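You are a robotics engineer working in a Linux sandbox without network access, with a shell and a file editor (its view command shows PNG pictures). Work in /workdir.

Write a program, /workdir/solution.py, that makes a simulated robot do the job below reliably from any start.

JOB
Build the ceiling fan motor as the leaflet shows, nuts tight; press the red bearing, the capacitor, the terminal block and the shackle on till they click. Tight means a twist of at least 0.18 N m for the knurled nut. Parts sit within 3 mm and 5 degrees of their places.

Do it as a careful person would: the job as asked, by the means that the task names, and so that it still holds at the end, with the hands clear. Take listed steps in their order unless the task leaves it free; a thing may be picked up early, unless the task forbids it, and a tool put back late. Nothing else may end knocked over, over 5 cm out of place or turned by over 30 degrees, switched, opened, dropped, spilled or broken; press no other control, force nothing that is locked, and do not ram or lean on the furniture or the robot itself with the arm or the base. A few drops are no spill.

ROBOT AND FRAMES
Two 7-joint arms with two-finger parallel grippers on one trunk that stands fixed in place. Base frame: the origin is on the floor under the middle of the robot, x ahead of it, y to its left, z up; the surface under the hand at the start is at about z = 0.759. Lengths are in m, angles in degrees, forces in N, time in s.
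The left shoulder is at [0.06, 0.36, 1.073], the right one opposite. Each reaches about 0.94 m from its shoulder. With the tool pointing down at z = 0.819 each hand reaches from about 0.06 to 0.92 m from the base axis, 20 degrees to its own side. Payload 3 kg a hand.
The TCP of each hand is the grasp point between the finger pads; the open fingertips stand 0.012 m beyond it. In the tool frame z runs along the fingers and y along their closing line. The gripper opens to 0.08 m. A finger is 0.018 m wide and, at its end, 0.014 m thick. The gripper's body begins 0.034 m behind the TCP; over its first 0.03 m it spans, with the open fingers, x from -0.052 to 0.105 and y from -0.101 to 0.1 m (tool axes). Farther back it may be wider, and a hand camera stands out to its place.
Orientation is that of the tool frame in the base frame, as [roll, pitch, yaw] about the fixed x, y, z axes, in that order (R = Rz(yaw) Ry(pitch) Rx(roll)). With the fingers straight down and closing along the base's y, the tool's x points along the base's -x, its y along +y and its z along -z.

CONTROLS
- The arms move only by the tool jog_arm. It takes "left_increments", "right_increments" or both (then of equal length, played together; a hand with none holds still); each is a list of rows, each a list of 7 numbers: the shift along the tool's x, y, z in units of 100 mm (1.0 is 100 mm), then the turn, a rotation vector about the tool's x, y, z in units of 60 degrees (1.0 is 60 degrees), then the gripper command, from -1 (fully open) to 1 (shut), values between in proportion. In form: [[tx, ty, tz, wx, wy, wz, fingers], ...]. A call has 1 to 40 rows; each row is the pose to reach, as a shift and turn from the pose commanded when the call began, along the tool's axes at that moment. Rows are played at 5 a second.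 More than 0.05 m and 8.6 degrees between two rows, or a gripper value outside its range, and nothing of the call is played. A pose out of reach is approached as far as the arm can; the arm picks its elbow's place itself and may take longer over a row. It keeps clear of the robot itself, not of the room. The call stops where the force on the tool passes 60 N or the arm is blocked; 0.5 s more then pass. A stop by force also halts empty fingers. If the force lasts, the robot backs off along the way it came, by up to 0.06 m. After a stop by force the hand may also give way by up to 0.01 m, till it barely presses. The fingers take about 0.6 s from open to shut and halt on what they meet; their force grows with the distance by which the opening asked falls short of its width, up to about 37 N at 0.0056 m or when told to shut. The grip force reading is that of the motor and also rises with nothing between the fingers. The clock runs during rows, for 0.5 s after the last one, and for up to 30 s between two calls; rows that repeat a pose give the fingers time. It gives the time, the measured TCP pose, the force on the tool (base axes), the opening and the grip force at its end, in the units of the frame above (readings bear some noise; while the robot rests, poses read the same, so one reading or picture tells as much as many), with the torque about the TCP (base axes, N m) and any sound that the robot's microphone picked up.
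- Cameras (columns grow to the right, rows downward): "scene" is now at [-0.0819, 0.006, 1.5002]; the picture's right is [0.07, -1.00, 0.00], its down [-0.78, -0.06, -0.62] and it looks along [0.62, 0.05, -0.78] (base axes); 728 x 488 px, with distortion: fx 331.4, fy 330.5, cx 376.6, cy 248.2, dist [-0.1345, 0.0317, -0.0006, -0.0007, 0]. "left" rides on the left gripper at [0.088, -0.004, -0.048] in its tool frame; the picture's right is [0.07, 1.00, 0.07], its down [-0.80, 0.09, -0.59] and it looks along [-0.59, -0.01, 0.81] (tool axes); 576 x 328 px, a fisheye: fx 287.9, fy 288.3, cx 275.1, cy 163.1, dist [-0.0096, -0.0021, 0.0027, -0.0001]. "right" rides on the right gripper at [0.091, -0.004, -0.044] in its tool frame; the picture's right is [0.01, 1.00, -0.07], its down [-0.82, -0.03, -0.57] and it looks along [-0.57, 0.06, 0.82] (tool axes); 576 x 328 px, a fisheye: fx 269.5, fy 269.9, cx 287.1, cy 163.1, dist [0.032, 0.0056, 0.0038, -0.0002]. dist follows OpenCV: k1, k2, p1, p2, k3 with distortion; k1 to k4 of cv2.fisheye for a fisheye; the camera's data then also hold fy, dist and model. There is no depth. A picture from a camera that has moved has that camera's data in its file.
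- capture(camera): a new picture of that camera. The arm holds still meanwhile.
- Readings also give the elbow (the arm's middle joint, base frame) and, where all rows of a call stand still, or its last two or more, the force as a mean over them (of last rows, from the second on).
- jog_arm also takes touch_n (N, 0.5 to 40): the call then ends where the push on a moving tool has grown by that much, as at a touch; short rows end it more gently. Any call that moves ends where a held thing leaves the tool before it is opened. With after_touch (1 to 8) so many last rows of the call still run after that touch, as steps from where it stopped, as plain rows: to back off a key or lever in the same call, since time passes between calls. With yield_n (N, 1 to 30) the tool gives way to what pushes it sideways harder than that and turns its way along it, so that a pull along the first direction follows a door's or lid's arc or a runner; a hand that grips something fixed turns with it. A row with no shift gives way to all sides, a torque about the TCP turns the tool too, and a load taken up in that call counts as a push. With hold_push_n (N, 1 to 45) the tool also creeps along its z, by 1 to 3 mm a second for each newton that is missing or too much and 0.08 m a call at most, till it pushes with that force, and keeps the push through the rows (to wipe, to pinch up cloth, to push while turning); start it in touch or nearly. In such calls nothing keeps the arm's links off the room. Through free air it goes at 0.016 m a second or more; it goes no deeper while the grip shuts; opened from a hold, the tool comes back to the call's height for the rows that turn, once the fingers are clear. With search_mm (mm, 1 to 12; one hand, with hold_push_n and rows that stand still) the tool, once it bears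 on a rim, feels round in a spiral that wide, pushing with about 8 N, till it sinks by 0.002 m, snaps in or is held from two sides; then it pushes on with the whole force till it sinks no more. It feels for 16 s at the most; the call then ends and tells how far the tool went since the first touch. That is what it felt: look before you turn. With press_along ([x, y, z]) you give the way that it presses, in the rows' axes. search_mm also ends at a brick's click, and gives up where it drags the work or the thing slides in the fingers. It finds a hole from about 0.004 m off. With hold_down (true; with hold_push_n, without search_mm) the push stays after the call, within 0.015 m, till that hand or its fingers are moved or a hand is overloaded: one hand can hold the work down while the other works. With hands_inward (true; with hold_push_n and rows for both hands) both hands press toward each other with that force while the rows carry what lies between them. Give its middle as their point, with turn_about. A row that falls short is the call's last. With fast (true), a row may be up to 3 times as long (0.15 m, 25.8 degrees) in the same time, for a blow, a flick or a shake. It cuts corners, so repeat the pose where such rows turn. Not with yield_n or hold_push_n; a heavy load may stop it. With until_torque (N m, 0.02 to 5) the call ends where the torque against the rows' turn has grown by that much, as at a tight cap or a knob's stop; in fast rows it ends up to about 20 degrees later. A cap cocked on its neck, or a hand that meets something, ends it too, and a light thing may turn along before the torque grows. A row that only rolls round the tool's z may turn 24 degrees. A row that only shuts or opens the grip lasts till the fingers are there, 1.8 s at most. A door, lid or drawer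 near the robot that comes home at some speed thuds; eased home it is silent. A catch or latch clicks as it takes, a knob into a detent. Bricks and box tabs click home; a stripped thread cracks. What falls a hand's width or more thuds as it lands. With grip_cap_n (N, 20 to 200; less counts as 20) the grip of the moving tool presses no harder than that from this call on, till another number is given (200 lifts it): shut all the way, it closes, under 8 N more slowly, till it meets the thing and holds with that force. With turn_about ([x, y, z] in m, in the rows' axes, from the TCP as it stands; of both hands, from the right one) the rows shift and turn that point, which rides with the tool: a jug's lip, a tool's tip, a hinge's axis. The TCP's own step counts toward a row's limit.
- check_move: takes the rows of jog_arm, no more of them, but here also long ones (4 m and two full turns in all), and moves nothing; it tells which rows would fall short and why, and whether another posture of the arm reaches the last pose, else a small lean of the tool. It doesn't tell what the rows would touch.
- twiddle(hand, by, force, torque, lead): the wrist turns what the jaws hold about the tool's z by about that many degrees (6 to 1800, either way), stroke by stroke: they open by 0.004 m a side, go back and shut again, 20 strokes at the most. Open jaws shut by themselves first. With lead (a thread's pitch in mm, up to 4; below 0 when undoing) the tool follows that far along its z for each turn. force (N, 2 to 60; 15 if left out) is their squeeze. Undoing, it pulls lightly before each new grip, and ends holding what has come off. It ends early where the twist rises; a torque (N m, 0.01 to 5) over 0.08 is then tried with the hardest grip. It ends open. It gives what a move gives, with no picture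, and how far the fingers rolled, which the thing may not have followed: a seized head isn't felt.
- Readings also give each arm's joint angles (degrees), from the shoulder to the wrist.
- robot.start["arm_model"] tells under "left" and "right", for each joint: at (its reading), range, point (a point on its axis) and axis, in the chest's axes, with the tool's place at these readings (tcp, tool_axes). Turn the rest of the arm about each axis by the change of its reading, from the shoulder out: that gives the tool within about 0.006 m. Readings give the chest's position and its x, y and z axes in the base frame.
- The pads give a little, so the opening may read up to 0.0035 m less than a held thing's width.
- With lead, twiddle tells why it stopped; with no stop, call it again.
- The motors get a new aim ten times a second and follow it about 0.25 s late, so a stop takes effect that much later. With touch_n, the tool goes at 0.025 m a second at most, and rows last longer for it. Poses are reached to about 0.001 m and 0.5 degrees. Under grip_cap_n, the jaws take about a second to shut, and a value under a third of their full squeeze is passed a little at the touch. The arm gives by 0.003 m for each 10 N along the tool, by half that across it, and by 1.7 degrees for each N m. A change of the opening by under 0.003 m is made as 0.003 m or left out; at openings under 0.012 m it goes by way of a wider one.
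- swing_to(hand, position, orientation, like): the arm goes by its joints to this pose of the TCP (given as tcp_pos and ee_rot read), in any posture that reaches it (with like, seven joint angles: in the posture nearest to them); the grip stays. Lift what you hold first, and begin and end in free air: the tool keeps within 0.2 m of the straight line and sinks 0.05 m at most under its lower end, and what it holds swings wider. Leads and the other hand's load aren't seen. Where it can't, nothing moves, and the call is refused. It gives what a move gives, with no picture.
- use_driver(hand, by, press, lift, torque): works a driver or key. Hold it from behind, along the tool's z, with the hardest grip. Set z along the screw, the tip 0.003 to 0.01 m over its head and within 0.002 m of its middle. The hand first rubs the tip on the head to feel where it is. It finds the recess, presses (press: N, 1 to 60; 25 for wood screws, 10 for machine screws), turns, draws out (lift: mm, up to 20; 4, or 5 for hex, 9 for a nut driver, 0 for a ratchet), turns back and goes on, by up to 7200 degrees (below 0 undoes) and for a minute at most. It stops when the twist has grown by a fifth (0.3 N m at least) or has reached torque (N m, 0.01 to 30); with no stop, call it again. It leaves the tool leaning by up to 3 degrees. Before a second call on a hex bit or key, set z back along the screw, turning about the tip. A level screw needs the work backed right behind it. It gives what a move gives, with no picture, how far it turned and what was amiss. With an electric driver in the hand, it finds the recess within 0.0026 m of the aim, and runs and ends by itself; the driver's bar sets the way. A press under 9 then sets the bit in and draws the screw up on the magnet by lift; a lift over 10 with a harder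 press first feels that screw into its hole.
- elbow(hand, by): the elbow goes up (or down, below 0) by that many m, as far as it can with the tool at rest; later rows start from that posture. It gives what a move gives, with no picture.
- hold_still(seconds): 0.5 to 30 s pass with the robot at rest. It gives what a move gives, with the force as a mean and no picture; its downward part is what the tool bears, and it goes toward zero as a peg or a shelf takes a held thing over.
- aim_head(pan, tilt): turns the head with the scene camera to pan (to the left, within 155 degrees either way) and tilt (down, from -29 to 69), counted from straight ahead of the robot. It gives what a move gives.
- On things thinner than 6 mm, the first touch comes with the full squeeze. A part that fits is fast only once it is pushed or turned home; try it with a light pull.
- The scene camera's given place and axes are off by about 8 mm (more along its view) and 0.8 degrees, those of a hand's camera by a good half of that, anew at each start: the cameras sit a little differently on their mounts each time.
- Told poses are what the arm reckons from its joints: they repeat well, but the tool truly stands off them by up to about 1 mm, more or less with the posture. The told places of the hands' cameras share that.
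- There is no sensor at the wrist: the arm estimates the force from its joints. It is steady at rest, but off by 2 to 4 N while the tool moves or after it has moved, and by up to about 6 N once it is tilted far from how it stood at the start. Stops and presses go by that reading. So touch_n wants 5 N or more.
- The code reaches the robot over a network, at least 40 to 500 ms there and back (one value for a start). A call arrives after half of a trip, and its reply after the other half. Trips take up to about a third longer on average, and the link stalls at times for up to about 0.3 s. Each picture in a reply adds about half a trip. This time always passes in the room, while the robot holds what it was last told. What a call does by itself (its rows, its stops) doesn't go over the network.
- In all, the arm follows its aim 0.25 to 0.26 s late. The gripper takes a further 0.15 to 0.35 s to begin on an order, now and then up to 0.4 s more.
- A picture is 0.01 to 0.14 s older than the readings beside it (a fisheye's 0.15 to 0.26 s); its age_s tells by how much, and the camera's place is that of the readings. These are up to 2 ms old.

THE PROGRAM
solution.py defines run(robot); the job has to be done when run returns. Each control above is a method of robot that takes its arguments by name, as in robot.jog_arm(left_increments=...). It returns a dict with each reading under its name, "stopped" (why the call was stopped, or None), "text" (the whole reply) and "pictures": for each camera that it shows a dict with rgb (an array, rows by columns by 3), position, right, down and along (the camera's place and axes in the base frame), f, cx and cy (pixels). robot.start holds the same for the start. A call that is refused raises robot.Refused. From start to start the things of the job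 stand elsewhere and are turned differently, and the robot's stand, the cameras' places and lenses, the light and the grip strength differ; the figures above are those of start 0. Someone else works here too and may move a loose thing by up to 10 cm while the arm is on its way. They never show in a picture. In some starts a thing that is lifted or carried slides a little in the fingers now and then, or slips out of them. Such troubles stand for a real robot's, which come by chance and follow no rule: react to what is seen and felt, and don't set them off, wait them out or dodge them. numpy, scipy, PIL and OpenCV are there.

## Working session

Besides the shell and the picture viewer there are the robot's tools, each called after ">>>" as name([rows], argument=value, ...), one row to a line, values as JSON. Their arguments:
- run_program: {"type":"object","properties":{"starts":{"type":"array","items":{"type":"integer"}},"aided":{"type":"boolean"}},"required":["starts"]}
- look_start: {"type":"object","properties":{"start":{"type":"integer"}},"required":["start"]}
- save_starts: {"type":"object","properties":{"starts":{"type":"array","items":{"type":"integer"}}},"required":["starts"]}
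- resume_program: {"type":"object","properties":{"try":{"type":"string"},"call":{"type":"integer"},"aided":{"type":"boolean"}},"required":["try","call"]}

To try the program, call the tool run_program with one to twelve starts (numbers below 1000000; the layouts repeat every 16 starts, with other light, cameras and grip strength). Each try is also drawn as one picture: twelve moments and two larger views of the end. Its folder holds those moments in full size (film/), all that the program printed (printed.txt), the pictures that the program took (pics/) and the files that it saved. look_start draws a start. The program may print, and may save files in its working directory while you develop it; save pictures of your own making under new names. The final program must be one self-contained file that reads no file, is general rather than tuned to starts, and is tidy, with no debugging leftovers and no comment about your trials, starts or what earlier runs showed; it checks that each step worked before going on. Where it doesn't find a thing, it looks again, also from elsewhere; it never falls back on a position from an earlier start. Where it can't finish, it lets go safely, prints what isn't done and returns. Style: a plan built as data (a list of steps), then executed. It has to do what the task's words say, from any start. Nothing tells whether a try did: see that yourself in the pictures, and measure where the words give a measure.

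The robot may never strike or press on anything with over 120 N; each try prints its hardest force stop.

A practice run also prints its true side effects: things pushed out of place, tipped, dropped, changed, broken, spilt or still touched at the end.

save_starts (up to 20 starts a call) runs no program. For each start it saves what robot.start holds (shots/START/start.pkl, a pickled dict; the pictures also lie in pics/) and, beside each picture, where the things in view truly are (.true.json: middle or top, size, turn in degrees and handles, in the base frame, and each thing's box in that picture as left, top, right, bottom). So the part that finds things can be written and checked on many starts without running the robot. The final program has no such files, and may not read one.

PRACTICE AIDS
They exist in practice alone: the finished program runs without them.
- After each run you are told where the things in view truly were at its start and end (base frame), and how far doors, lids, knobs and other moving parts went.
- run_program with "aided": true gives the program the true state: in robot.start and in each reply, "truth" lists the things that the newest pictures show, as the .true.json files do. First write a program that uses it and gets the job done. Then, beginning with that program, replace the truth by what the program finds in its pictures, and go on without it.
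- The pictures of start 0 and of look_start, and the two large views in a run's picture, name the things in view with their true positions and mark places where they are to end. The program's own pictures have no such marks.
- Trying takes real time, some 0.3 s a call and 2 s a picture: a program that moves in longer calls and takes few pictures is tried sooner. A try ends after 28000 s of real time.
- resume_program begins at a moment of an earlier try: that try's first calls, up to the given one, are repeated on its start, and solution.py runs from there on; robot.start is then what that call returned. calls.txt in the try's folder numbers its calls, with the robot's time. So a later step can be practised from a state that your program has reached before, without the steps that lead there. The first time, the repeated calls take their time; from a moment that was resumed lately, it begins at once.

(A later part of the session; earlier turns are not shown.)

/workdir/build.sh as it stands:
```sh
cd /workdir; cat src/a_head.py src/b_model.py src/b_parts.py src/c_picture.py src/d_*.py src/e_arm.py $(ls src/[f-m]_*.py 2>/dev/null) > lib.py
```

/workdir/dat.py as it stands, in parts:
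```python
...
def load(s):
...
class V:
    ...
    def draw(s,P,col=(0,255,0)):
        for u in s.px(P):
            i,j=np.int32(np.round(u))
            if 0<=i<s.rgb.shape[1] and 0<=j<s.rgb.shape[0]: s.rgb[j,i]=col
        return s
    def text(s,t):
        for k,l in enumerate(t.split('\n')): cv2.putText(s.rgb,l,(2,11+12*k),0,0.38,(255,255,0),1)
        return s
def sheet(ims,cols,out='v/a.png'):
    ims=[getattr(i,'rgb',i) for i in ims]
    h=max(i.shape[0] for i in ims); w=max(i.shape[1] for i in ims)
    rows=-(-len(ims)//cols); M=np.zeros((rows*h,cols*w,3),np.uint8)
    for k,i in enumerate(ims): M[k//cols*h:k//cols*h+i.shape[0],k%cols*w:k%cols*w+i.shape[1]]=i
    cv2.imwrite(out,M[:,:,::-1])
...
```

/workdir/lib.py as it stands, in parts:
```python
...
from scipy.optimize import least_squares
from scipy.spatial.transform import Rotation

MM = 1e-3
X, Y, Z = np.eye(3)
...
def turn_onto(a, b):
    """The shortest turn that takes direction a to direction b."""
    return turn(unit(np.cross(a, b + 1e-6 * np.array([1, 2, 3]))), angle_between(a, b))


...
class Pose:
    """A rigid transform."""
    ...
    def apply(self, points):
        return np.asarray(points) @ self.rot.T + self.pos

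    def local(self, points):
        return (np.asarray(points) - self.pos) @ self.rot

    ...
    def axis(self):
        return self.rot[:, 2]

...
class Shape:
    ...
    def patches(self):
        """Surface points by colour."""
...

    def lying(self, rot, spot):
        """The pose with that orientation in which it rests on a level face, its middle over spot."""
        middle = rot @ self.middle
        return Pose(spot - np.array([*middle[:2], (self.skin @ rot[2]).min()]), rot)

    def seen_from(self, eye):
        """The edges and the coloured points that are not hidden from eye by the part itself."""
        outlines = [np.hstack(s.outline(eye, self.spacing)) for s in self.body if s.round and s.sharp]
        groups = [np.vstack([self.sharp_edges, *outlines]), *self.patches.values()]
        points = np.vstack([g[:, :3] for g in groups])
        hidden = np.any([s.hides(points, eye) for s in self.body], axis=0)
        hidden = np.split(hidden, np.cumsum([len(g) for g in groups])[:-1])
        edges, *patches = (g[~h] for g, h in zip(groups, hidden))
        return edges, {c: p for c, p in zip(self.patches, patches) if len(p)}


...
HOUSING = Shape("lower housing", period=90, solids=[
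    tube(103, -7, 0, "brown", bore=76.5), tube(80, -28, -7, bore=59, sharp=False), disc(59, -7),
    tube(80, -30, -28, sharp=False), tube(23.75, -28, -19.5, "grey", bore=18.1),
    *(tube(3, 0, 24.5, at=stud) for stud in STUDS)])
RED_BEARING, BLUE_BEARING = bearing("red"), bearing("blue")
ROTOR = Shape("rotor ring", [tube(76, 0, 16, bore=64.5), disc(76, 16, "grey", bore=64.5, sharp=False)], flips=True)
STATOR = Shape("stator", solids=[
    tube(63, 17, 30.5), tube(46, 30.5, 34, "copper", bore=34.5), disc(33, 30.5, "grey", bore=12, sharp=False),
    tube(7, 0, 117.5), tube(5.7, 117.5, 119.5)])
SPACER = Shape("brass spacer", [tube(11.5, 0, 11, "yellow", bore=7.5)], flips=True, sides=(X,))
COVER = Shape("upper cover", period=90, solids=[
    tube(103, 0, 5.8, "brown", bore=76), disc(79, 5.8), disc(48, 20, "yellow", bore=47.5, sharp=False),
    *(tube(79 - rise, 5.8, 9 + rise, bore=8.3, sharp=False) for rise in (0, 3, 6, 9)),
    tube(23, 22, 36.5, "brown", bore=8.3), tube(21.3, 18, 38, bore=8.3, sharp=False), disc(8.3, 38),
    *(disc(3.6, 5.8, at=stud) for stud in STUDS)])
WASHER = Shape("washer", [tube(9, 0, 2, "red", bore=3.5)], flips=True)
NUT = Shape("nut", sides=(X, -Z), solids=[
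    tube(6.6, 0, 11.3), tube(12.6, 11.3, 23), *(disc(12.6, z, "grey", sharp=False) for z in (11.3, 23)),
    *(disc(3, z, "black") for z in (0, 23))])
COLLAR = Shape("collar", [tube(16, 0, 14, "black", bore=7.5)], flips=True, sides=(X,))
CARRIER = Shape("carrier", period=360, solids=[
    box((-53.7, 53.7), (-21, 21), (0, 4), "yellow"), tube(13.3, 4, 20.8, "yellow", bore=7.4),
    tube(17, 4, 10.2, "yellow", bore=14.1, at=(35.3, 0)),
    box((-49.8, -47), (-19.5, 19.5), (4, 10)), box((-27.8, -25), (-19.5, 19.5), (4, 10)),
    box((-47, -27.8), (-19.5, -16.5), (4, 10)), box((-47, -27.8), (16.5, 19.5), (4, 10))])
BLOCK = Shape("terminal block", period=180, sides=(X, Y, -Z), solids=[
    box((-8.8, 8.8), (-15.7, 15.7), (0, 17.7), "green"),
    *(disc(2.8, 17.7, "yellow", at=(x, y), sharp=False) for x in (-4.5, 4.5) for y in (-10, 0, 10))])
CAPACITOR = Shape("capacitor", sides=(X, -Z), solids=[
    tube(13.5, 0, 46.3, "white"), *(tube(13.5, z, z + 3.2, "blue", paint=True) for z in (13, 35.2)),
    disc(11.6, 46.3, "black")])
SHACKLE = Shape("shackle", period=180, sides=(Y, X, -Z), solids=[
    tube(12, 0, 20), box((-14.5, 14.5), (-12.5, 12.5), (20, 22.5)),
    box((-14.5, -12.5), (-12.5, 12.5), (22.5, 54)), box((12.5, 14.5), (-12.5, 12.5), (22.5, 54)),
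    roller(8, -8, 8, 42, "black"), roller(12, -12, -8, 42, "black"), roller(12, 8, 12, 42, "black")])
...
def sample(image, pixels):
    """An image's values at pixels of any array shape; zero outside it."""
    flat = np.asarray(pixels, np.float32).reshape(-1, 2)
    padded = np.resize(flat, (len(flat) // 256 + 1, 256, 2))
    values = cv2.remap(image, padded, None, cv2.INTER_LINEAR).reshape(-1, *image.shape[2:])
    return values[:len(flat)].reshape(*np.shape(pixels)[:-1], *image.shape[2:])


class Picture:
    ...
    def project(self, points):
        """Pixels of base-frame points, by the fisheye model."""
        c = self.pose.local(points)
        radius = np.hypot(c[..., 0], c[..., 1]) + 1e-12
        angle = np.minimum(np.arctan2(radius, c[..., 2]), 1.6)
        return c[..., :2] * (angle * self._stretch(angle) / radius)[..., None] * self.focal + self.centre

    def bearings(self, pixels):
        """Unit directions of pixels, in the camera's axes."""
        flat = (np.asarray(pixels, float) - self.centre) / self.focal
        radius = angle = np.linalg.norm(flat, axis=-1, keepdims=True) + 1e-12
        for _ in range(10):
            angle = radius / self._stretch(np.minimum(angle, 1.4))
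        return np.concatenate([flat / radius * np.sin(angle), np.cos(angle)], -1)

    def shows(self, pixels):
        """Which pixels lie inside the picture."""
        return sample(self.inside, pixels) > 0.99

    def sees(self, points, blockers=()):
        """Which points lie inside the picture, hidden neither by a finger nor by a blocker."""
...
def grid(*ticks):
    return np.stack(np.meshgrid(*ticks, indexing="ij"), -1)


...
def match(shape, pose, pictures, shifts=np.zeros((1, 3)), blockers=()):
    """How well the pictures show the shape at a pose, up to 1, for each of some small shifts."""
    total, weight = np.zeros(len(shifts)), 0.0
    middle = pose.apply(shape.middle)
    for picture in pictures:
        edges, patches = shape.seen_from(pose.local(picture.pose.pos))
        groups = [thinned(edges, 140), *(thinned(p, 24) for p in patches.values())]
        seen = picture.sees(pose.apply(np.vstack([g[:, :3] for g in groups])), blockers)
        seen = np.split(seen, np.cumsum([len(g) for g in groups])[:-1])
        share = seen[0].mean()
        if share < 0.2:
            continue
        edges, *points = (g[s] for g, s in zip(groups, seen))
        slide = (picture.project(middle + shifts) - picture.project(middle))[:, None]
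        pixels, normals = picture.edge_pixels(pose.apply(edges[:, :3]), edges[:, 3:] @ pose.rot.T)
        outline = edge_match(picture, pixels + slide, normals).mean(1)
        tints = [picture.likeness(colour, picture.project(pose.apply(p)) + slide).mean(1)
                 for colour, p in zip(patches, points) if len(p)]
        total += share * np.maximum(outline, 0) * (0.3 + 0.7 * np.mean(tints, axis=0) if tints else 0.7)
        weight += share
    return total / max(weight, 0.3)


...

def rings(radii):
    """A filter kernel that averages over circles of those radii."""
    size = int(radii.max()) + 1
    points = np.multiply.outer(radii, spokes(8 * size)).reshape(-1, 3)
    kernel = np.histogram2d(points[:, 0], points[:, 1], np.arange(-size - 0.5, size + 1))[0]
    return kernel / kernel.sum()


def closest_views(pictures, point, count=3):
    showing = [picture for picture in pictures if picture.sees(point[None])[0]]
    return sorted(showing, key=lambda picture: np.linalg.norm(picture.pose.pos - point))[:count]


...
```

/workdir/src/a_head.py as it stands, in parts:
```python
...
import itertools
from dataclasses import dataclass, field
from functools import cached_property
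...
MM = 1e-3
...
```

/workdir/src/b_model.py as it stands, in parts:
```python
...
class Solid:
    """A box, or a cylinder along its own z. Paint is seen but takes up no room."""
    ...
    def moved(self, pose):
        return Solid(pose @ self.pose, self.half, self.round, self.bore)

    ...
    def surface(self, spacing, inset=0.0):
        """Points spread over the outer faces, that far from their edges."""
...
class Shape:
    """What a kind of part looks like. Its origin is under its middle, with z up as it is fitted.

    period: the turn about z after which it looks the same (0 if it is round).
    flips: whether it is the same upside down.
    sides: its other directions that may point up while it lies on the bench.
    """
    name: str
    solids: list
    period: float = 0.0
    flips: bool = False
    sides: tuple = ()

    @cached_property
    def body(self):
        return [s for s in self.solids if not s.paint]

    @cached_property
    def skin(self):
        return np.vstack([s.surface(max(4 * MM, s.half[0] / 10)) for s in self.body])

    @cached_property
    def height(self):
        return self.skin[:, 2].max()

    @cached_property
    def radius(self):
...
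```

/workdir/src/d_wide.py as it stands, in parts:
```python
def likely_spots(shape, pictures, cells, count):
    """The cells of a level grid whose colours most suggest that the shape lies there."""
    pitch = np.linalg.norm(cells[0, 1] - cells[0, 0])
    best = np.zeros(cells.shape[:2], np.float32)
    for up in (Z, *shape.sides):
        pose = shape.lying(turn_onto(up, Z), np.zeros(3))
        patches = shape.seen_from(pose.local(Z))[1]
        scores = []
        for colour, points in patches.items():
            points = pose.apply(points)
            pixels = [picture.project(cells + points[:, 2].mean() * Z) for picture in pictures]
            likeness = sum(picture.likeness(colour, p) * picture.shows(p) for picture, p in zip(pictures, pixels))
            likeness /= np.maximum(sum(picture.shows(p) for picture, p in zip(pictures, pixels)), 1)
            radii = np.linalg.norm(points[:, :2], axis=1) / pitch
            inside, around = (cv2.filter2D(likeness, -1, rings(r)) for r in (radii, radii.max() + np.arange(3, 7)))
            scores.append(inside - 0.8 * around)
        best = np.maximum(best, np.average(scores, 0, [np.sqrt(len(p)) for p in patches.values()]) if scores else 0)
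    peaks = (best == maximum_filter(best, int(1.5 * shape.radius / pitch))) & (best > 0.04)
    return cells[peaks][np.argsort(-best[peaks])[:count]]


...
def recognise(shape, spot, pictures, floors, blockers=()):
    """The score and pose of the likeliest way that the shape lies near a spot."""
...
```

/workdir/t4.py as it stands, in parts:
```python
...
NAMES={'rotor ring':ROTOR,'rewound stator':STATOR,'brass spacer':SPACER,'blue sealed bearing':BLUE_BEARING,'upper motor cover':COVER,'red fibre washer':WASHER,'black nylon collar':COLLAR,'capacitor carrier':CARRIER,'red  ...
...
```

```bash
cd /workdir && head -c 600 runs/022_start0/printed.txt; echo; sed -n 2,3p runs/022_start0/printed.txt | cut -c1-700; cat > t10.py <<'E'
from dat import *
sift=cv2.SIFT_create(2500,contrastThreshold=.008); bf=cv2.BFMatcher(); pts=[]
for s in range(0,16):
    P,B,T=load(s); P=[p for p in P if p.tag in('cal','wide','leaflet')]
    F=[]
    for p in P:
        k,d=sift.detectAndCompute(cv2.cvtColor(p.rgb,cv2.COLOR_RGB2GRAY),None); r=p.bearings(np.array([q.pt for q in k])-.25)@p.pose.rot.T; F.append((r,d))
    for i,j in itertools.combinations(range(len(P)),2):
        if P[i].pose.axis@P[j].pose.axis<.6: continue
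        m=[(a.queryIdx,a.trainIdx) for a,b in bf.knnMatch(F[i][1],F[j][1],k=2) if a.distance<.6*b.distance]
        if not m: continue
        m=np.array(m); a,b=F[i][0][m[:,0]],F[j][0][m[:,1]]; base=P[j].pose.pos-P[i].pose.pos; n=np.cross(a,b); nn=(n*n).sum(1)+1e-12
        t=(np.cross(base,b)*n).sum(1)/nn; miss=np.abs(n@base)/np.sqrt(nn)
        g=(miss<.0008)&(nn>.015)&(t>.14)&(t<.9)
        pts.append(np.c_[B.local(P[i].pose.pos+a[g]*t[g,None]),np.full(g.sum(),s)])
pts=np.vstack(pts); np.save('data/cloud.npy',pts)
E
OMP_NUM_THREADS=2 python t10.py; cat > t11.py <<'E'
import numpy as np
from scipy.spatial import cKDTree
p=np.load('data/cloud.npy'); t=cKDTree(p[:,:3]); print(len(p))
p=p[[len(set(p[n,3]))>=3 for n in t.query_ball_point(p[:,:3],.006)]]
ys=np.arange(.6,-.72,-.04)
print('     ',' '.join('%4d'%(y*100) for y in ys))
for x in np.arange(.6,-.24,-.04):
    row=[]
    for y in ys:
        z=p[(abs(p[:,0]-x)<.02)&(abs(p[:,1]-y)<.02),2]; row.append('%4d'%(z.max()*1000) if len(z) else '   .')
    print('%5d'%round(x*100),' '.join(row))
E
python t11.py
```

```text
{'stopped': None, 'text': 'every row is in reach', 'every row is in reach': '', 'truth': [{'name': 'rotor ring', 'centre': [0.569, -0.259, 0.776], 'size': [0.152, 0.152, 0.016], 'yaw': -96.0, 'tilt': 0, 'foot_top_z': [0.768, 0.784]}, {'name': 'rewound stator', 'centre': [0.555, -0.429, 0.828], 'size': [0.127, 0.127, 0.119], 'yaw': -96.0, 'tilt': 0, 'foot_top_z': [0.768, 0.887]}, {'name': 'brass spacer', 'centre': [0.443, -0.31, 0.773], 'size': [0.023, 0.023, 0.011], 'yaw': -96.0, 'tilt': 0, 'foot_top_z': [0.768, 0.779]}, {'name': 'blue sealed bearing', 'centre': [0.449, -0.255, 0.773], 'size':
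{'stopped': None, 'text': 'every row is in reach', 'every row is in reach': '', 'truth': [{'name': 'rotor ring', 'centre': [0.569, -0.259, 0.776], 'size': [0.152, 0.152, 0.016], 'yaw': -96.0, 'tilt': 0, 'foot_top_z': [0.768, 0.784]}, {'name': 'rewound stator', 'centre': [0.555, -0.429, 0.828], 'size': [0.127, 0.127, 0.119], 'yaw': -96.0, 'tilt': 0, 'foot_top_z': [0.768, 0.887]}, {'name': 'brass spacer', 'centre': [0.443, -0.31, 0.773], 'size': [0.023, 0.023, 0.011], 'yaw': -96.0, 'tilt': 0, 'foot_top_z': [0.768, 0.779]}, {'name': 'blue sealed bearing', 'centre': [0.449, -0.255, 0.773], 'size': [0.035, 0.035, 0.01], 'yaw': -96.0, 'tilt': 0, 'foot_top_z': [0.768, 0.778]}, {'name': 'upper motor
{'stopped': None, 'text': "right hand would fall short: row 2 (row 2: the arm would meet the robot's body; short by 0.146 m and 0.0 degrees; no clear posture reaches the last pose from here)", 'right hand would fall short': "row 2 (row 2: the arm would meet the robot's body; short by 0.146 m and 0.0 degrees; no clear posture reaches the last pose from here)", 'truth': [{'name': 'rotor ring', 'centre': [0.569, -0.259, 0.776], 'size': [0.152, 0.152, 0.016], 'yaw': -96.0, 'tilt': 0, 'foot_top_z': [0.768, 0.784]}, {'name': 'rewound stator', 'centre': [0.555, -0.429, 0.828], 'size': [0.127, 0.127, 0.119], 'yaw': -96.0, 'tilt': 0, 'foot_top_z': [0.768, 0.887]}, {'name': 'brass spacer', 'centre': [
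16179
        60   55   51   47   43   39   35   31   27   23   19   15   11    7    3    0   -4   -8  -12  -16  -20  -24  -28  -32  -36  -40  -44  -48  -52  -56  -60  -64  -68
   60    .    .    .    .    .    .    .    .    .    .    .    .    .    .    .    .    .    .    .    .    .    .    .    .    .    .    .    .    .    .    .    .    .
   56    .    .    .    .    .    .    .    .    .    .    .    .    .    .    .    .    .    .    .    .    .    .    .    .    .    .    .    .    .    .    .    .    .
   52    .    .    .    .    .    .    .    .    .    .    .    .    .    .    .    .    .    .    .    .    .    .    .    .    .    .    .    .    .    .    .    .    .
   48    .    .    .    .    .    .    .    .    .    .    .    .    .    .    .    .    .    .    .    .    .    .    .    .    .    .    .    .    .    .    .    .    .
   44    .    .    .    .    .    .    .    .    .    .    .    .    .    .    .    .    .    .    .    .    .    .    .    .    .    .    .    .    .    .    .    .    .
   40    .    .    .    .    .    .    .    .    .    .    .    .    .    .    .    .    .    .    .    .    .    .    .    .    .    .    .    .    .    .    .    .    .
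   36    .    .    .    .    .    .    .    .    .    .    .    .    .    .    .    .    .    .    .    .    .    .    .    .   76   81   76   64  102    .    .    .    .
   32    .    .    .    .    .    .    .    .    .    .    .    .    .    .    .    .  -47  -48   -7   31   56   13    0   11   63   66   18   23   -5    .    .    .    .
   28    .    .    .    .    .    .    .    .    .    .    .  -39  -72    .   16   11  -47  -50   -6   -5   -8   -8  -16   -4   -4   -3   -3    0  -14    .    .    .    .
   24    .    .    .    .    .    .    .    .    .    .  -41  -42   -4   -1    8    3  -47  -46  -48  -45  -46  -51    .  -50    .    .  -48    .    .  -50    .    .    .
   20    .    .    .    .    .    .    .    .    .    .  -41  -38  -18  -12  -12  -16  -45  -46  -43  -50    .    .  -42    .    .    .    .  -47    .    .    .    .    .
   16  -47  -51  -43    .  -39    .  -33  -31    .    .    .    .  -38  -47  -12  -15  -40  -44  -45    .    .  -31    .  -43    .    .    .    .  -49  -50    .    .    .
   12    .    .    .    .  -42    .    .    .    .    .  -46  -34  -47  -48    .  -44  -43  -41  -44    .    .    .    .   -9   -9   -9    .    .  -49  -48    .    .    .
    8    .    .    .  -44    .    .    .    .    .    .  -30  -26  -38   31   -5    .    .   24  -36  -21    .    .    .   -8   -5   -5   -6    .  -48    .    .    .    .
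    4    .    .    .    .    .    .    .    .    .  -33  -32  -29  -43    .    .  -16    .    .  -23  -28  -29    .  -33  -40   -9   -9    .    .  -49  -47    .    .    .
    0    .    .    .    .    .    .    .    .    .    .  -35  -32  -49    .    .   -5    .    .    .  -21  -28  -27  -28    .    .    .    .  -41  -49  -48    .    .    .
   -4    .    .  -50    .    .    .  -23    .    .    .    .  -43    .   -6    .  -19    .    .    .  -21  -28  -32  -35    .  -17    .  -40  -40  -47  -48    .    .    .
   -8    .    .    .    .    .    .    .    .    .    .    .    .  -41   27    .    .  -45   13  -33  -16  -11  -20  -30    .  -24    .  -26  -38  -47  -46  -50    .    .
  -12    .    .    .  -47  -48    .    .  -36  -49  -48  -38  -16    .    .  -25  -45  -43  -43  -38  -35  -29  -35  -49    .    .  -49  -42  -39  -47  -47  -48    .    .
  -16    .    .    .    .    .  -47  -49  -48  -49    .    .    .    .  -45  -49  -41  -46  -48  -48  -50  -49  -45  -53  -47    .  -50    .  -49    .    .  -49    .    .
  -20    .    .    .    .    .    .    .    .    .    .    .    .    .    .    .    .    .    .    .    .    .    .    .    .    .    .    .    .    .    .    .    .    .
```

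```bash
cd /workdir && cat > t8.py <<'E'
from dat import *
ims=[]
for s in range(0,16):
    if s in (1,5,11,14): continue
    P,B,T=load(s); W=[p for p in P if p.tag in('wide','near') and p.side=='left']
    r=.00125
    A,C=np.meshgrid(np.arange(.19,-.19,-r),np.arange(.60,.0,-r),indexing='ij'); pts=B.apply(np.stack([A,C,A*0-.042],-1))
    best=np.full(A.shape,9.); im=np.zeros((*A.shape,3),np.uint8)
    for p in W:
        d=np.linalg.norm((pts-p.pose.pos)*(1,1,.5),axis=-1)+9*~p.sees(pts); m=d<best; best[m]=d[m]; im[m]=sample(p.rgb,p.project(pts))[m]
    im=np.uint8(255*(im/255.)**.7); cv2.putText(im,str(s),(3,15),0,.5,(255,255,0))
    for x in (-.1,0,.1):
        for y in np.arange(.1,.6,.1): cv2.circle(im,(int((.6-y)/r),int((.19-x)/r)),1,(0,255,255),-1)
    ims.append(im)
sheet(ims,3)
E
python t8.py
```

```text
(no output)
```

View /workdir/v/a.png

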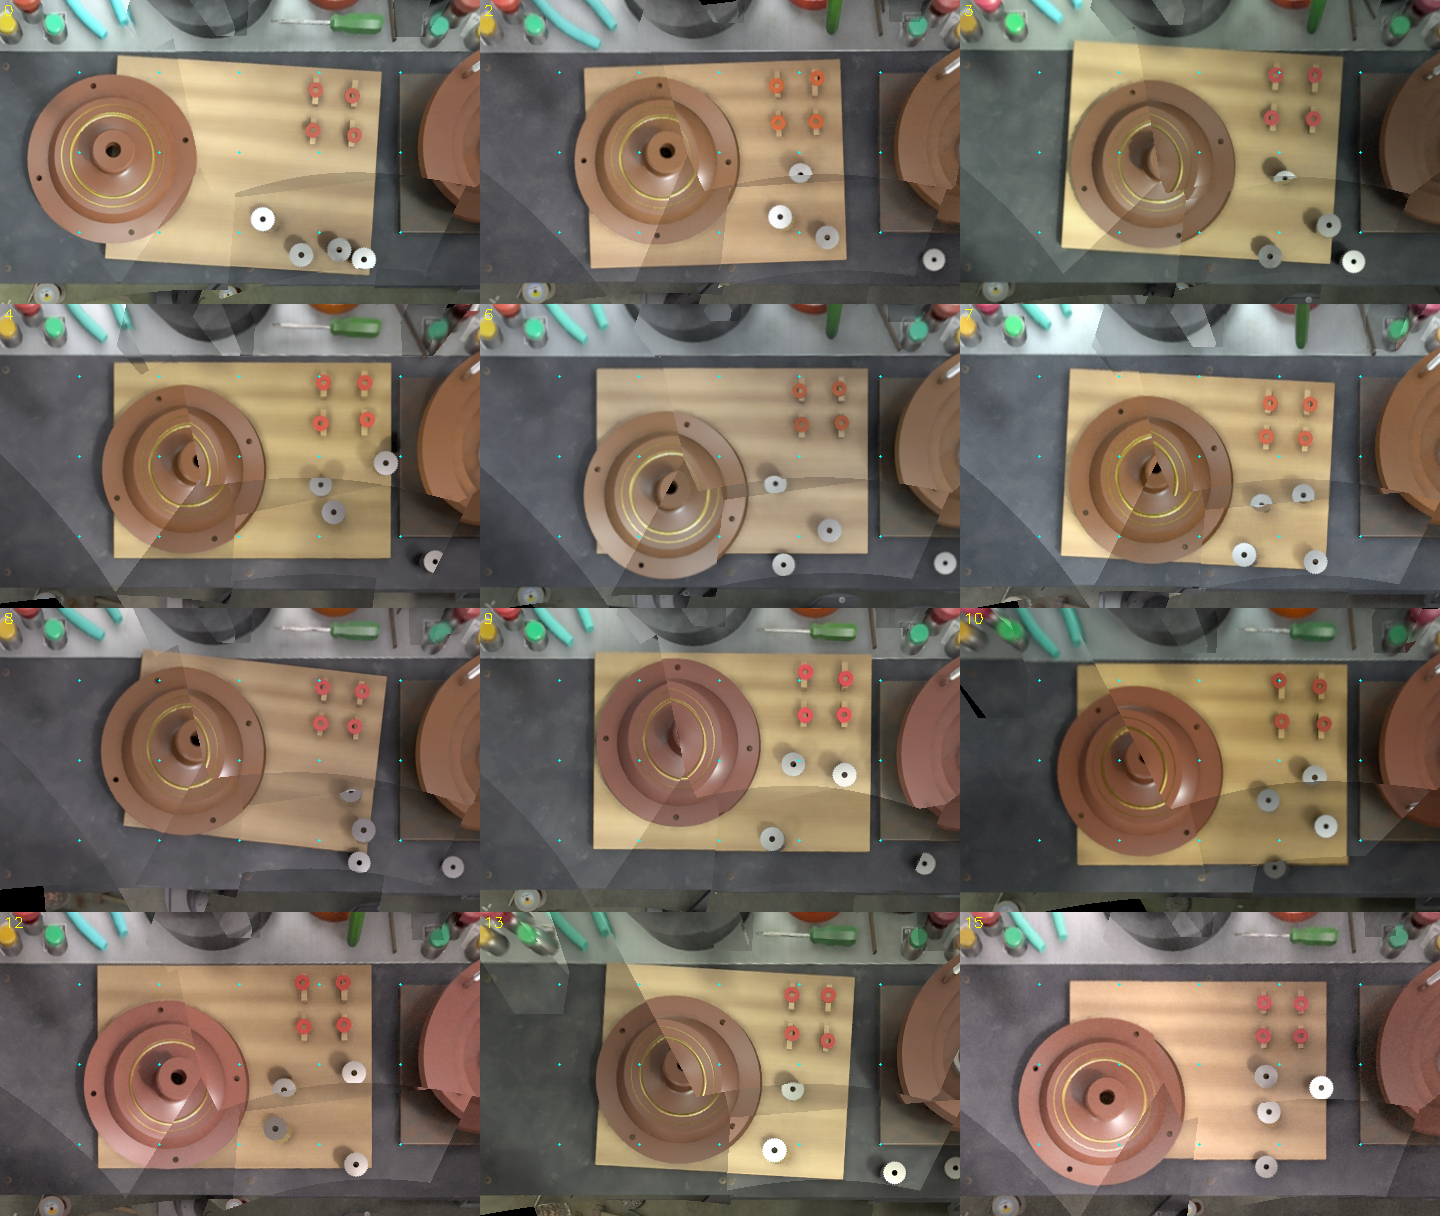

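```bash
cd /workdir && python - <<'E'
import re
def sub(f,a,b):
    s=open(f).read(); assert a in s,(f,a); open(f,'w').write(s.replace(a,b,1))
sub('src/a_head.py','from dataclasses import dataclass, field','from dataclasses import dataclass, field, replace')
sub('src/b_model.py','return Solid(pose @ self.pose, self.half, self.round, self.bore)','return replace(self, pose=pose @ self.pose)')
sub('src/b_model.py','''    @cached_property
    def height(self):''','''    @cached_property
    def fine_skin(self):
        return np.vstack([s.surface(1.5 * MM) for s in self.body])

    @cached_property
    def height(self):''')
sub('src/b_model.py','''    sides: tuple = ()

''','''    sides: tuple = ()
    least: float = 0.3

''')
sub('src/b_model.py','''while it lies on the bench.
''','''while it lies on the bench.
    least: the lowest match with the pictures that counts as seeing it.
''')
sub('src/d_wide.py','def likely_spots(shape, pictures, cells, count):','def likely_spots(shape, pictures, cells, count, allowed=True):')
sub('src/d_wide.py','''    peaks = (best ==''','''    best *= allowed
    peaks = (best ==''')
E
cat > ed.py <<'E'
def sub(f,a,b):
    f='/workdir/src/'+f+'.py'; s=open(f).read(); assert s.count(a)==1,(f,a,s.count(a)); open(f,'w').write(s.replace(a,b,1))
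def cut(f,a,b,new):
    f='/workdir/src/'+f+'.py'; s=open(f).read(); assert s.count(a)==1,(f,a,s.count(a)); i=s.index(a); j=s.index(b,i+1) if b else len(s); open(f,'w').write(s[:i]+new+s[j:])
E
cat > src/f_bench.py <<'E'
# ------------------------------------------------------------------------- the bench

# The bench and what is fixed to it: x range, y range and top, in millimetres of the bench frame.
TABLE, BOARD, RAISED = -51, -42, -34
FURNITURE = {
    "right board": ((-125, 210), (-465, -120), BOARD),
    "left board": ((-130, 125), (115, 460), BOARD),
    "stand": ((-100, 100), (-100, 100), BOARD),
    "machine bed": ((135, 600), (-35, 700), 0),
    "spare stator": ((150, 600), (-35, 130), 25),
    "winding head": ((230, 600), (200, 450), 220),
    "machine": ((340, 600), (-110, 700), 250),
    "leaflet": ((280, 600), (-540, -110), 220),
    "wall": ((-500, 600), (-800, -601), 900),
}
BENCH_TOP = ((-175, 275), (-600, 600))

# The parts to be fitted, the easiest to tell apart first.
KIT = [COVER, ROTOR, CARRIER, STATOR, BLUE_BEARING, RED_BEARING, *4 * [NUT], BLOCK, CAPACITOR, COLLAR, SHACKLE,
       SPACER, *4 * [WASHER]]


@dataclass(eq=False)
class Part:
    """A thing on the bench. Its pose is None while it is lost or in a hand."""
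    shape: Shape
    pose: Pose = None
    fitted: bool = False
    last_seen: np.ndarray = None

    @property
    def middle(self):
        return self.pose.apply(self.shape.middle)


class Relief:
    """The heights of the bench and of some parts on it, on a millimetre grid."""
    CORNER, SIZE = np.array([-500, -800]), np.array([1100, 1600])

    def __init__(self, frame, parts):
        self.frame = frame
        self.heights = np.full(self.SIZE, TABLE, np.float32)
        self.taken = np.zeros(self.SIZE, np.uint8)
        for xs, ys, top in FURNITURE.values():
            self.heights[slice(*xs - self.CORNER[0]), slice(*ys - self.CORNER[1])] = top
        for part in parts:
            cells, z = self.cells(part.pose.apply(part.shape.fine_skin))
            np.maximum.at(self.heights.ravel(), cells, np.float32(z))
            self.taken.flat[cells] = part.shape in (HOUSING, *KIT)
        self._grown = {}

    def cells(self, points):
        """Flat grid indices and heights of base-frame points."""
        local = self.frame.local(points) / MM
        index = np.clip(np.rint(local[..., :2]).astype(int) - self.CORNER, 0, self.SIZE - 1)
        return index[..., 0] * self.SIZE[1] + index[..., 1], local[..., 2]

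    def depth(self, points, margin=1):
        """How far each point lies under the tallest thing within margin millimetres of it."""
        if margin not in self._grown:
            ticks = np.arange(-margin, margin + 1)
            self._grown[margin] = cv2.dilate(self.heights, np.uint8(np.hypot(ticks, ticks[:, None]) < margin + 0.5))
        cells, z = self.cells(points)
        return (self._grown[margin].ravel()[cells] - z) * MM

    def vacant(self, points):
        """Which points lie over the bare bench, clear of every part."""
        taken = cv2.morphologyEx(self.taken, cv2.MORPH_CLOSE, cv2.getStructuringElement(cv2.MORPH_ELLIPSE, (17, 17)))
        return ((taken == 0) & (self.heights < RAISED + 2)).ravel()[self.cells(points)[0]]


class Bench:
    """What is known of the bench and of the things on it."""

    def __init__(self, frame):
        self.frame = frame
        self.housing = Part(HOUSING, frame, fitted=True)
        self.parts = [self.housing] + [Part(shape) for shape in KIT]
        self.floors = frame.pos[2] + np.array([TABLE, BOARD, RAISED]) * MM

    def known(self, without=None):
        return [part for part in self.parts if part.pose and part is not without]

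    def relief(self, without=None):
        return Relief(self.frame, self.known(without))

    def blockers(self, point, without=None):
        """The solids of the parts round a point."""
        near = [p for p in self.known(without) if np.linalg.norm(p.middle - point) < p.shape.radius + 70 * MM]
        return [solid.moved(part.pose) for part in near for solid in part.shape.body]

    def search(self, pictures):
        """Looks for the lost parts in some pictures."""
        (x0, x1), (y0, y1) = BENCH_TOP
        cells = self.frame.apply(grid(np.arange(x0, x1, 2), np.arange(y0, y1, 2), [BOARD - 2])[:, :, 0] * MM)
        for shape in dict.fromkeys(KIT):
            lost = [part for part in self.parts if part.shape is shape and not part.pose]
            if not lost:
                continue
            spots = likely_spots(shape, pictures, cells, len(lost) + 4, self.relief().vacant(cells))
            finds = [recognise(shape, spot, pictures, self.floors, self.blockers(spot)) for spot in spots]
            FINDS[shape.name] = finds  # DEV
            for score, pose in sorted(finds, key=lambda find: -find[0]):
                if lost and score > shape.least and self.relief().vacant(pose.apply(shape.middle)):
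                    lost.pop().pose = pose


FINDS = {}  # DEV
E
./build.sh; cat > t5.py <<'E'
from t4 import *
import sys,time
res={}
for s in map(int,sys.argv[2:]):
    P,B,T=load(s); t0=time.time(); W=[p for p in P if p.tag=='wide']
    b=Bench(B); b.search(W); out=[]
    for nm,sh in NAMES.items():
        def lab(p):
            d=[np.linalg.norm(p.apply(sh.middle)-t['centre']) for t in T if t['name']==nm]
            return '?' if not d else '*' if min(d)<.0025 else '~' if min(d)<.012 else 'x'
        f=sorted(FINDS[sh.name],key=lambda f:-f[0]); n=4 if sh in(NUT,WASHER) else 1
        got=''.join(lab(p.pose) if p.pose else '-' for p in b.parts if p.shape is sh)
        out.append('%s%s%02d/%02d'%(sh.name[:3],got,f[n-1][0]*100 if len(f)>=n else 0,f[n][0]*100 if len(f)>n else 0))
    print('%2d'%s,' '.join(out),'%.0fs'%(time.time()-t0),flush=True); res[s]=[(p.shape.name,p.pose) for p in b.parts]
pickle.dump(res,open(sys.argv[1],'wb'))
E
export OMP_NUM_THREADS=1; (python t5.py v0.pkl 0 1 2 3 4 5 6 7 > v/o0.txt 2>&1 &  python t5.py v1.pkl 8 9 10 11 12 13 14 15 > v/o1.txt 2>&1; wait); cat v/o0.txt v/o1.txt
```

```text
 0 rot*79/14 sta*39/13 bra*53/40 blu*73/22 upp*74/06 was**x*49/48 col*67/33 car*62/07 red*62/14 nut****64/22 cap*46/13 ter?47/22 sha-26/25 28s
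 1 rot*70/12 sta*38/05 bra*68/30 blu*73/25 upp*74/06 was****43/34 col*45/30 car*57/08 red*57/13 nut****54/23 cap-13/13 ter*42/25 sha?35/31 27s
 2 rot*76/25 sta*40/02 bra*49/43 blu*76/25 upp*60/06 was****39/13 col*70/48 car*65/12 red*68/10 nut~***58/35 cap-12/10 ter?56/20 sha?44/39 25s
 3 rot*81/13 sta*39/04 bra*65/48 blu*77/14 upp*59/06 was****45/13 col*65/48 car*65/08 red*61/14 nut***~56/33 cap-39/19 ter?47/23 sha?44/31 27s
 4 rot*74/10 sta*35/06 bra*65/42 blu*78/21 upp~68/06 was****49/25 col*69/34 car*62/07 red*56/13 nut****58/27 cap-14/12 ter?52/33 sha-19/19 26s
 5 rot*76/12 sta*31/05 bra*66/45 blu*75/42 upp*63/07 was~**~36/22 col*65/28 car*60/11 red*61/10 nut***~49/33 cap*43/13 ter?44/18 sha-27/26 28s
 6 rot*79/14 sta*41/06 bra*54/39 blu*76/20 upp*51/06 was~*~*39/16 col*71/44 car*63/08 red*61/13 nut****59/41 cap?54/54 ter?47/20 sha?44/20 27s
 7 rot*75/14 sta*34/07 bra*50/40 blu*73/47 upp*67/06 was****43/43 col*68/33 car*55/14 red*60/12 nut****56/25 cap-24/15 ter*48/18 shax34/31 26s
 8 rot~72/16 sta*36/06 bra*59/41 blu*77/54 upp*71/07 was~***45/21 col*59/22 car*60/08 red*67/14 nut****62/24 cap-13/11 ter?52/23 sha-26/18 24s
 9 rot*78/17 sta*39/07 bra*56/38 blu*76/23 upp*68/10 was****53/31 col*71/39 car*60/08 red*62/17 nut****56/23 capx45/23 ter?52/19 sha?39/26 27s
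10 rot*71/11 sta*31/04 bra*65/33 blu*71/26 upp*66/06 wasx***34/34 colx59/58 car*56/16 red*57/56 nut****39/26 cap-19/13 ter?40/24 sha?35/28 24s
11 rot*77/11 sta*43/08 bra*76/39 blu*77/22 upp*75/08 was****50/32 col*72/39 car*63/12 red*67/13 nut***~52/30 cap*56/56 ter?46/19 sha?39/32 28s
12 rot*75/11 sta*39/03 bra*65/37 blu*74/42 upp*59/05 was****51/48 col*68/28 car*54/10 red*66/16 nut****39/33 cap?52/24 ter?49/20 sha-25/25 28s
13 rot*76/15 sta*32/05 bra*47/35 blu*71/23 upp*67/06 was****46/31 col*62/26 car*51/12 red*49/15 nut**~*51/31 cap-18/15 ter?43/17 sha?40/37 24s
14 rot*69/15 sta*31/02 bra*60/39 blu*74/20 upp*74/06 was~**~55/13 col*66/28 car*57/15 red*66/16 nut****60/28 cap?53/10 ter?47/16 sha?42/23 26s
15 rot*77/10 sta*35/08 bra*64/37 blu*74/07 upp*56/05 was****43/40 col*74/39 car*58/07 red*66/12 nut****50/38 cap?36/17 ter?47/15 sha?47/38 25s
```

```bash
cd /workdir && cat > t12.py <<'E'
from t4 import *
import sys
res={**pickle.load(open('v0.pkl','rb')),**pickle.load(open('v1.pkl','rb'))}
ims=[]
for spec in sys.argv[2:]:
    s,nm,*rng=spec.split(':'); s=int(s); P,B,T=load(s); W=[p for p in P if p.tag=='wide']; b=Bench(B)
    for p,(n,pose) in zip(b.parts,res[s]):
        p.pose=None if n.startswith(nm) else pose
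        if n.startswith(nm): sh=p.shape
    b.parts=[p for p in b.parts if p.pose or p.shape is sh]
    b.search(W); f=sorted(FINDS[sh.name],key=lambda f:-f[0]); a,c=map(int,rng) if rng else (0,2)
    for sc,pose in f[a:c]:
        m=pose.apply(sh.middle); p=closest_views(W,m)
        if not p: continue
        n=len(p); p=p[0]
        ims.append(V(p,m,max(.03,sh.height*.9),180,1.3).draw(pose.apply(sh.seen_from(pose.local(p.pose.pos))[0][:,:3])).text('%d %.2f n%d\n%s'%(s,sc,n,(B.local(m)/MM).round().astype(int))))
sheet(ims,int(sys.argv[1]))
E
python t12.py 8 0:was:3:5 7:was:3:5 10:was:0:2 12:was:4:5 15:was:4:5 10:col 2:col:1:2 10:red:1:2 3:bra:1:2 8:blu:1:2 6:nut:4:5 15:nut:4:5 1:cap 2:cap 3:cap 4:cap 7:cap 8:cap 9:cap 10:cap 0:sha 4:sha 5:sha 7:sha 8:sha 12:sha 1:sha 13:sha
```

```text
(no output)
```

View /workdir/v/a.png

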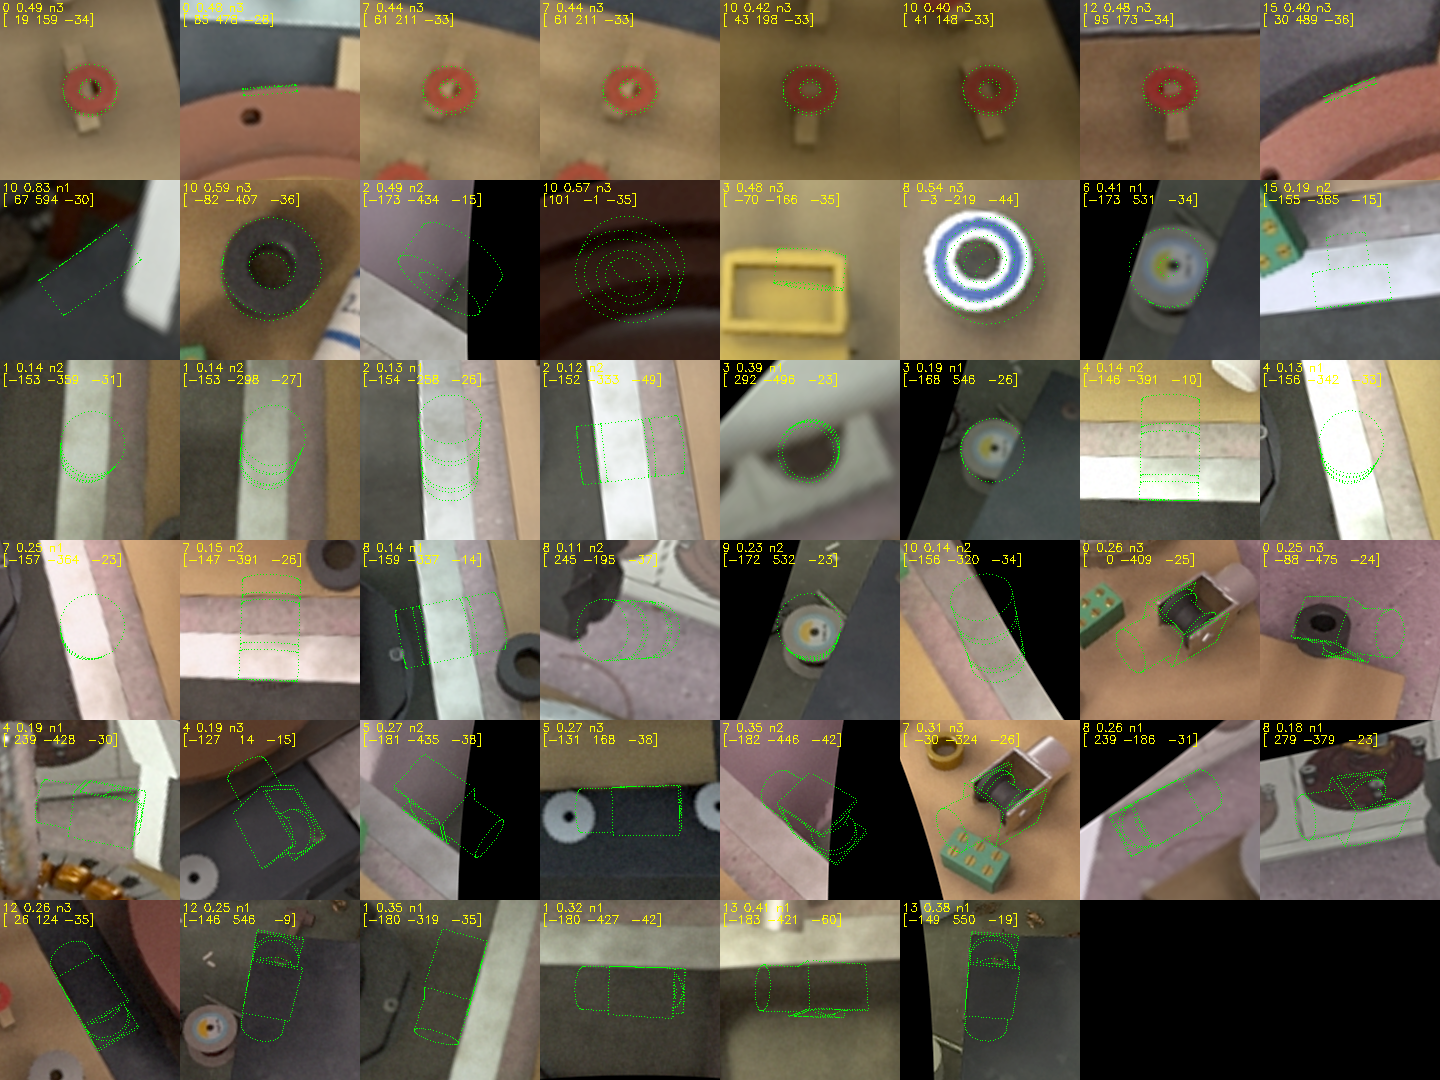

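```bash
cd /workdir && python - <<'E'
from ed import *
cut('d_wide','def likely_spots','def rings','''def likely_spots(shape, pictures, cells, count, allowed=True):
    """The cells of a level grid whose colours and corners most suggest that the shape lies there."""
    pitch = np.linalg.norm((cells[0, 1] - cells[0, 0])[:2])
    best = np.zeros(cells.shape[:2], np.float32)
    for up in (Z, *shape.sides):
        pose = shape.lying(turn_onto(up, Z), np.zeros(3))
        scores, corners = [], []
        for colour, points in shape.seen_from(pose.local(Z))[1].items():
            points = pose.apply(points)
            views = [(picture, picture.project(cells + points[:, 2].mean() * Z)) for picture in pictures]
            shown = np.array([picture.shows(pixels) for picture, pixels in views])
            shares = shown / np.maximum(shown.sum(0), 1.5)
            likeness = (shares * [picture.likeness(colour, pixels) for picture, pixels in views]).sum(0)
            corners.append((shares * [sample(picture.corners, pixels) for picture, pixels in views]).sum(0))
            radii = np.linalg.norm(points[:, :2], axis=1) / pitch
            inside, around = (cv2.filter2D(likeness, -1, rings(r)) for r in (radii, radii.max() + np.arange(3, 7)))
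            scores.append(np.maximum(inside - 0.8 * around, 0) + 0.002)
        if scores:
            small = shape.radius < 30 * MM
            best = np.maximum(best, gmean(scores) * (np.interp(corners[0], (0.03, 0.12), (0, 1)) if small else 1))
    best *= allowed
    peaks = (best == maximum_filter(best, int(1.5 * shape.radius / pitch))) & (best > 0.02)
    return cells[peaks][np.argsort(-best[peaks])[:count]]


''')
sub('a_head','import Rotation\n','import Rotation\nfrom scipy.stats import gmean\n')
sub('c_picture','''    @cached_property
    def tones(self):''','''    @cached_property
    def corners(self):
        """How much edge there is round each pixel that does not run one way."""
        amount, x, y = cv2.split(cv2.GaussianBlur(np.dstack([np.linalg.norm(self.grain, axis=2), self.grain]), (0, 0), 9))
        return amount - np.hypot(x, y)

    @cached_property
    def tones(self):''')
cut('b_model','    def lying(self','    def seen_from','''    def lying(self, rot, spot):
        """The pose with that orientation in which it rests on a level face, its main colour over spot."""
        middle = rot @ Z * next(iter(self.patches.values()))[:, 2].mean()
        return Pose(spot - np.array([*middle[:2], (self.skin @ rot[2]).min()]), rot)

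''')
sub('d_vision','max(weight, 0.3)','max(weight, 0.4 + 0.25 * len(pictures))')
sub('d_vision',"(0.3 + 0.7 * np.mean(tints, axis=0) if tints else 0.7)","(0.2 + 0.8 * np.mean(np.sqrt(tints), axis=0) ** 2 if tints else 0.5)")
sub('f_bench','BENCH_TOP = ((-175, 275)','BENCH_TOP = ((-166, 270)')
E
./build.sh; cat > t13.py <<'E'
from t4 import *
res={**pickle.load(open('v0.pkl','rb')),**pickle.load(open('v1.pkl','rb'))}
for s in (0,5,10,13):
    P,B,T=load(s); W=[p for p in P if p.tag=='wide']
    print(s,[np.percentile(p.corners,(50,80)).round(2).tolist() for p in W[2::4]],' '.join('%s%.2f'%(t['name'][-5:],np.mean([sample(p.corners,p.project(np.array([t['centre']])))[0] for p in W if p.shows(p.project(np.array([t['centre']])))[0]] or [0])) for t in T if t['name'] in NAMES))
E
python t13.py
```

```text
0 [[0.09, 0.22], [0.08, 0.19]]  ring0.08 tator0.32 pacer0.40 aring0.42 cover0.20 asher0.29 asher0.27 asher0.26 asher0.24 ollar0.31 rrier0.45 aring0.35 d nut0.35 d nut0.38 d nut0.39 d nut0.37 citor0.38
5 [[0.08, 0.2], [0.08, 0.17]]  ring0.07 tator0.31 pacer0.39 aring0.39 cover0.19 asher0.23 asher0.24 asher0.20 asher0.23 ollar0.39 rrier0.43 aring0.34 d nut0.26 d nut0.34 d nut0.35 d nut0.29 citor0.35
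10 [[0.08, 0.22], [0.07, 0.18]]  ring0.05 tator0.31 pacer0.40 aring0.43 cover0.17 asher0.25 asher0.30 asher0.25 asher0.24 ollar0.32 rrier0.41 aring0.36 d nut0.30 d nut0.29 d nut0.33 d nut0.34
13 [[0.08, 0.22], [0.07, 0.17]]  ring0.05 tator0.33 pacer0.39 aring0.46 cover0.16 asher0.26 asher0.32 asher0.25 asher0.24 ollar0.35 rrier0.42 aring0.40 d nut0.27 d nut0.30 d nut0.29 d nut0.29
```

```bash
cd /workdir && sed -i 's/(0.03, 0.12), (0, 1)/(0.12, 0.3), (0, 1)/' src/d_wide.py && sed -i 's/least: float = 0.3/least: float = 0.22/' src/b_model.py && ./build.sh && cat > f.sh <<'E'
cd /workdir; ./build.sh; export OMP_NUM_THREADS=1; (python t5.py v0.pkl 0 1 2 3 4 5 6 7 > v/o0.txt 2>&1 &  python t5.py v1.pkl 8 9 10 11 12 13 14 15 > v/o1.txt 2>&1; wait); cat v/o0.txt v/o1.txt
E
sh f.sh
```

```text
 0 rot*79/18 sta*38/04 bra*50/40 blu*73/21 upp*74/05 was****45/15 col*67/35 car*61/11 red*60/13 nut****63/14 cap*43/08 ter?45/16 sha?44/26 27s
 1 rot*70/16 sta*36/04 bra*67/33 blu*73/13 upp*73/04 was****42/08 col*44/20 car*57/06 red*56/12 nut-***19/16 cap*35/08 ter*40/18 sha?37/29 26s
 2 rot*76/25 sta*39/05 bra*46/37 blu*75/23 upp*59/05 was****37/19 col*70/29 car*64/07 red*68/09 nut-~**21/15 cap?42/16 ter?55/18 sha?44/30 25s
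 3 rot*81/15 sta*37/03 bra*63/42 blu*77/21 upp*57/04 was****44/16 col*64/23 car*65/05 red*60/13 nut-**~14/11 cap*44/26 ter?45/12 sha?40/28 25s
 4 rot*74/08 sta*32/03 bra*64/42 blu*78/19 upp~67/03 was****48/13 col~68/23 car*61/08 red*52/14 nut****60/58 cap?57/57 ter?51/16 sha?40/31 23s
 5 rot*76/12 sta*28/04 bra*65/41 blu*75/07 upp*63/06 was~**~35/22 col*63/26 car*60/08 red*61/23 nutx*~*30/30 cap-13/07 ter?42/15 sha?41/27 23s
 6 rot*79/15 sta*40/05 bra*51/33 blu*76/17 upp*47/05 was~*~*37/15 col*69/24 car*62/06 red*58/10 nut--**19/08 cap?52/52 ter?45/19 sha?46/18 22s
 7 rot*75/14 sta*33/04 bra*47/38 blu*73/22 upp*67/04 was****38/14 col*66/22 car*55/09 red*58/10 nut****55/16 cap*38/29 ter*46/23 sha*38/15 21s
 8 rot~72/16 sta*34/02 bra*57/34 blu*77/23 upp*70/05 was~***45/08 col*57/21 car*59/09 red*67/14 nut-~**20/19 cap?47/22 ter?51/16 sha?42/19 25s
 9 rot*78/17 sta*38/02 bra*54/40 blu*75/38 upp*67/05 was****53/14 col*70/30 car*59/11 red*61/16 nut****56/21 cap*51/51 ter?50/22 sha?46/38 27s
10 rot*71/10 sta*30/02 bra*65/27 blu*71/23 upp*65/05 was****31/16 col*58/20 car*56/15 red*57/26 nut****37/18 cap?55/55 ter?39/22 sha?38/22 25s
11 rot*77/14 sta*41/05 bra*76/41 blu*77/18 upp*75/06 was****50/14 col*71/22 car*62/09 red*66/12 nut***~48/25 cap*53/36 ter?45/19 sha?45/28 24s
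12 rot*75/11 sta*37/03 bra*63/36 blu*74/21 upp*57/04 was****47/20 col*68/31 car*52/07 red*66/13 nut****37/12 cap?47/34 ter?46/20 sha?43/30 24s
13 rot*76/16 sta*30/03 bra*43/37 blu*71/15 upp*65/04 was****46/05 col*61/31 car*50/10 red*46/15 nut****48/48 cap?36/30 ter?42/17 sha?38/29 22s
14 rot*69/14 sta*30/04 bra*58/28 blu*74/17 upp*73/05 was~**~55/16 col*66/40 car*56/08 red*65/15 nut-***20/17 cap?52/06 ter?45/13 sha?45/24 22s
15 rot*77/13 sta*34/04 bra*62/34 blu*74/00 upp*53/05 was****43/17 col*74/25 car*57/07 red*64/12 nutx***30/16 cap-10/05 ter?47/19 sha?47/32 21s
```

```bash
cd /workdir && python t12.py 8 5:cap 15:cap 5:nut:0:4 15:nut:0:1 2:bra:1:3 13:bra:1:3 9:sha:1:2 14:col:1:2 15:sha:1:2 && cp v/a.png v/b.png && python - <<'E'
from t4 import *
ims=[]
for s,c in ((5,(-.078,-.32,-.02)),(15,(-.105,-.328,-.02))):
    P,B,T=load(s); m=B.apply(c)
    for p in closest_views([p for p in P if p.tag in('wide','near')],m,8): ims.append(V(p,m,.045,180,1.3).text(p.tag))
    print([t for t in T if 'can' in t['name']])
sheet(ims,8); cv2.imwrite('v/a.png',np.vstack([cv2.imread('v/b.png'),cv2.imread('v/a.png')]))
E
```

```text
[{'name': 'can capacitor', 'centre': [0.48, -0.39, 0.784], 'size': [0.027, 0.027, 0.048], 'yaw': -106.0, 'tilt': 0, 'foot_top_z': [0.76, 0.808]}]
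[]
```

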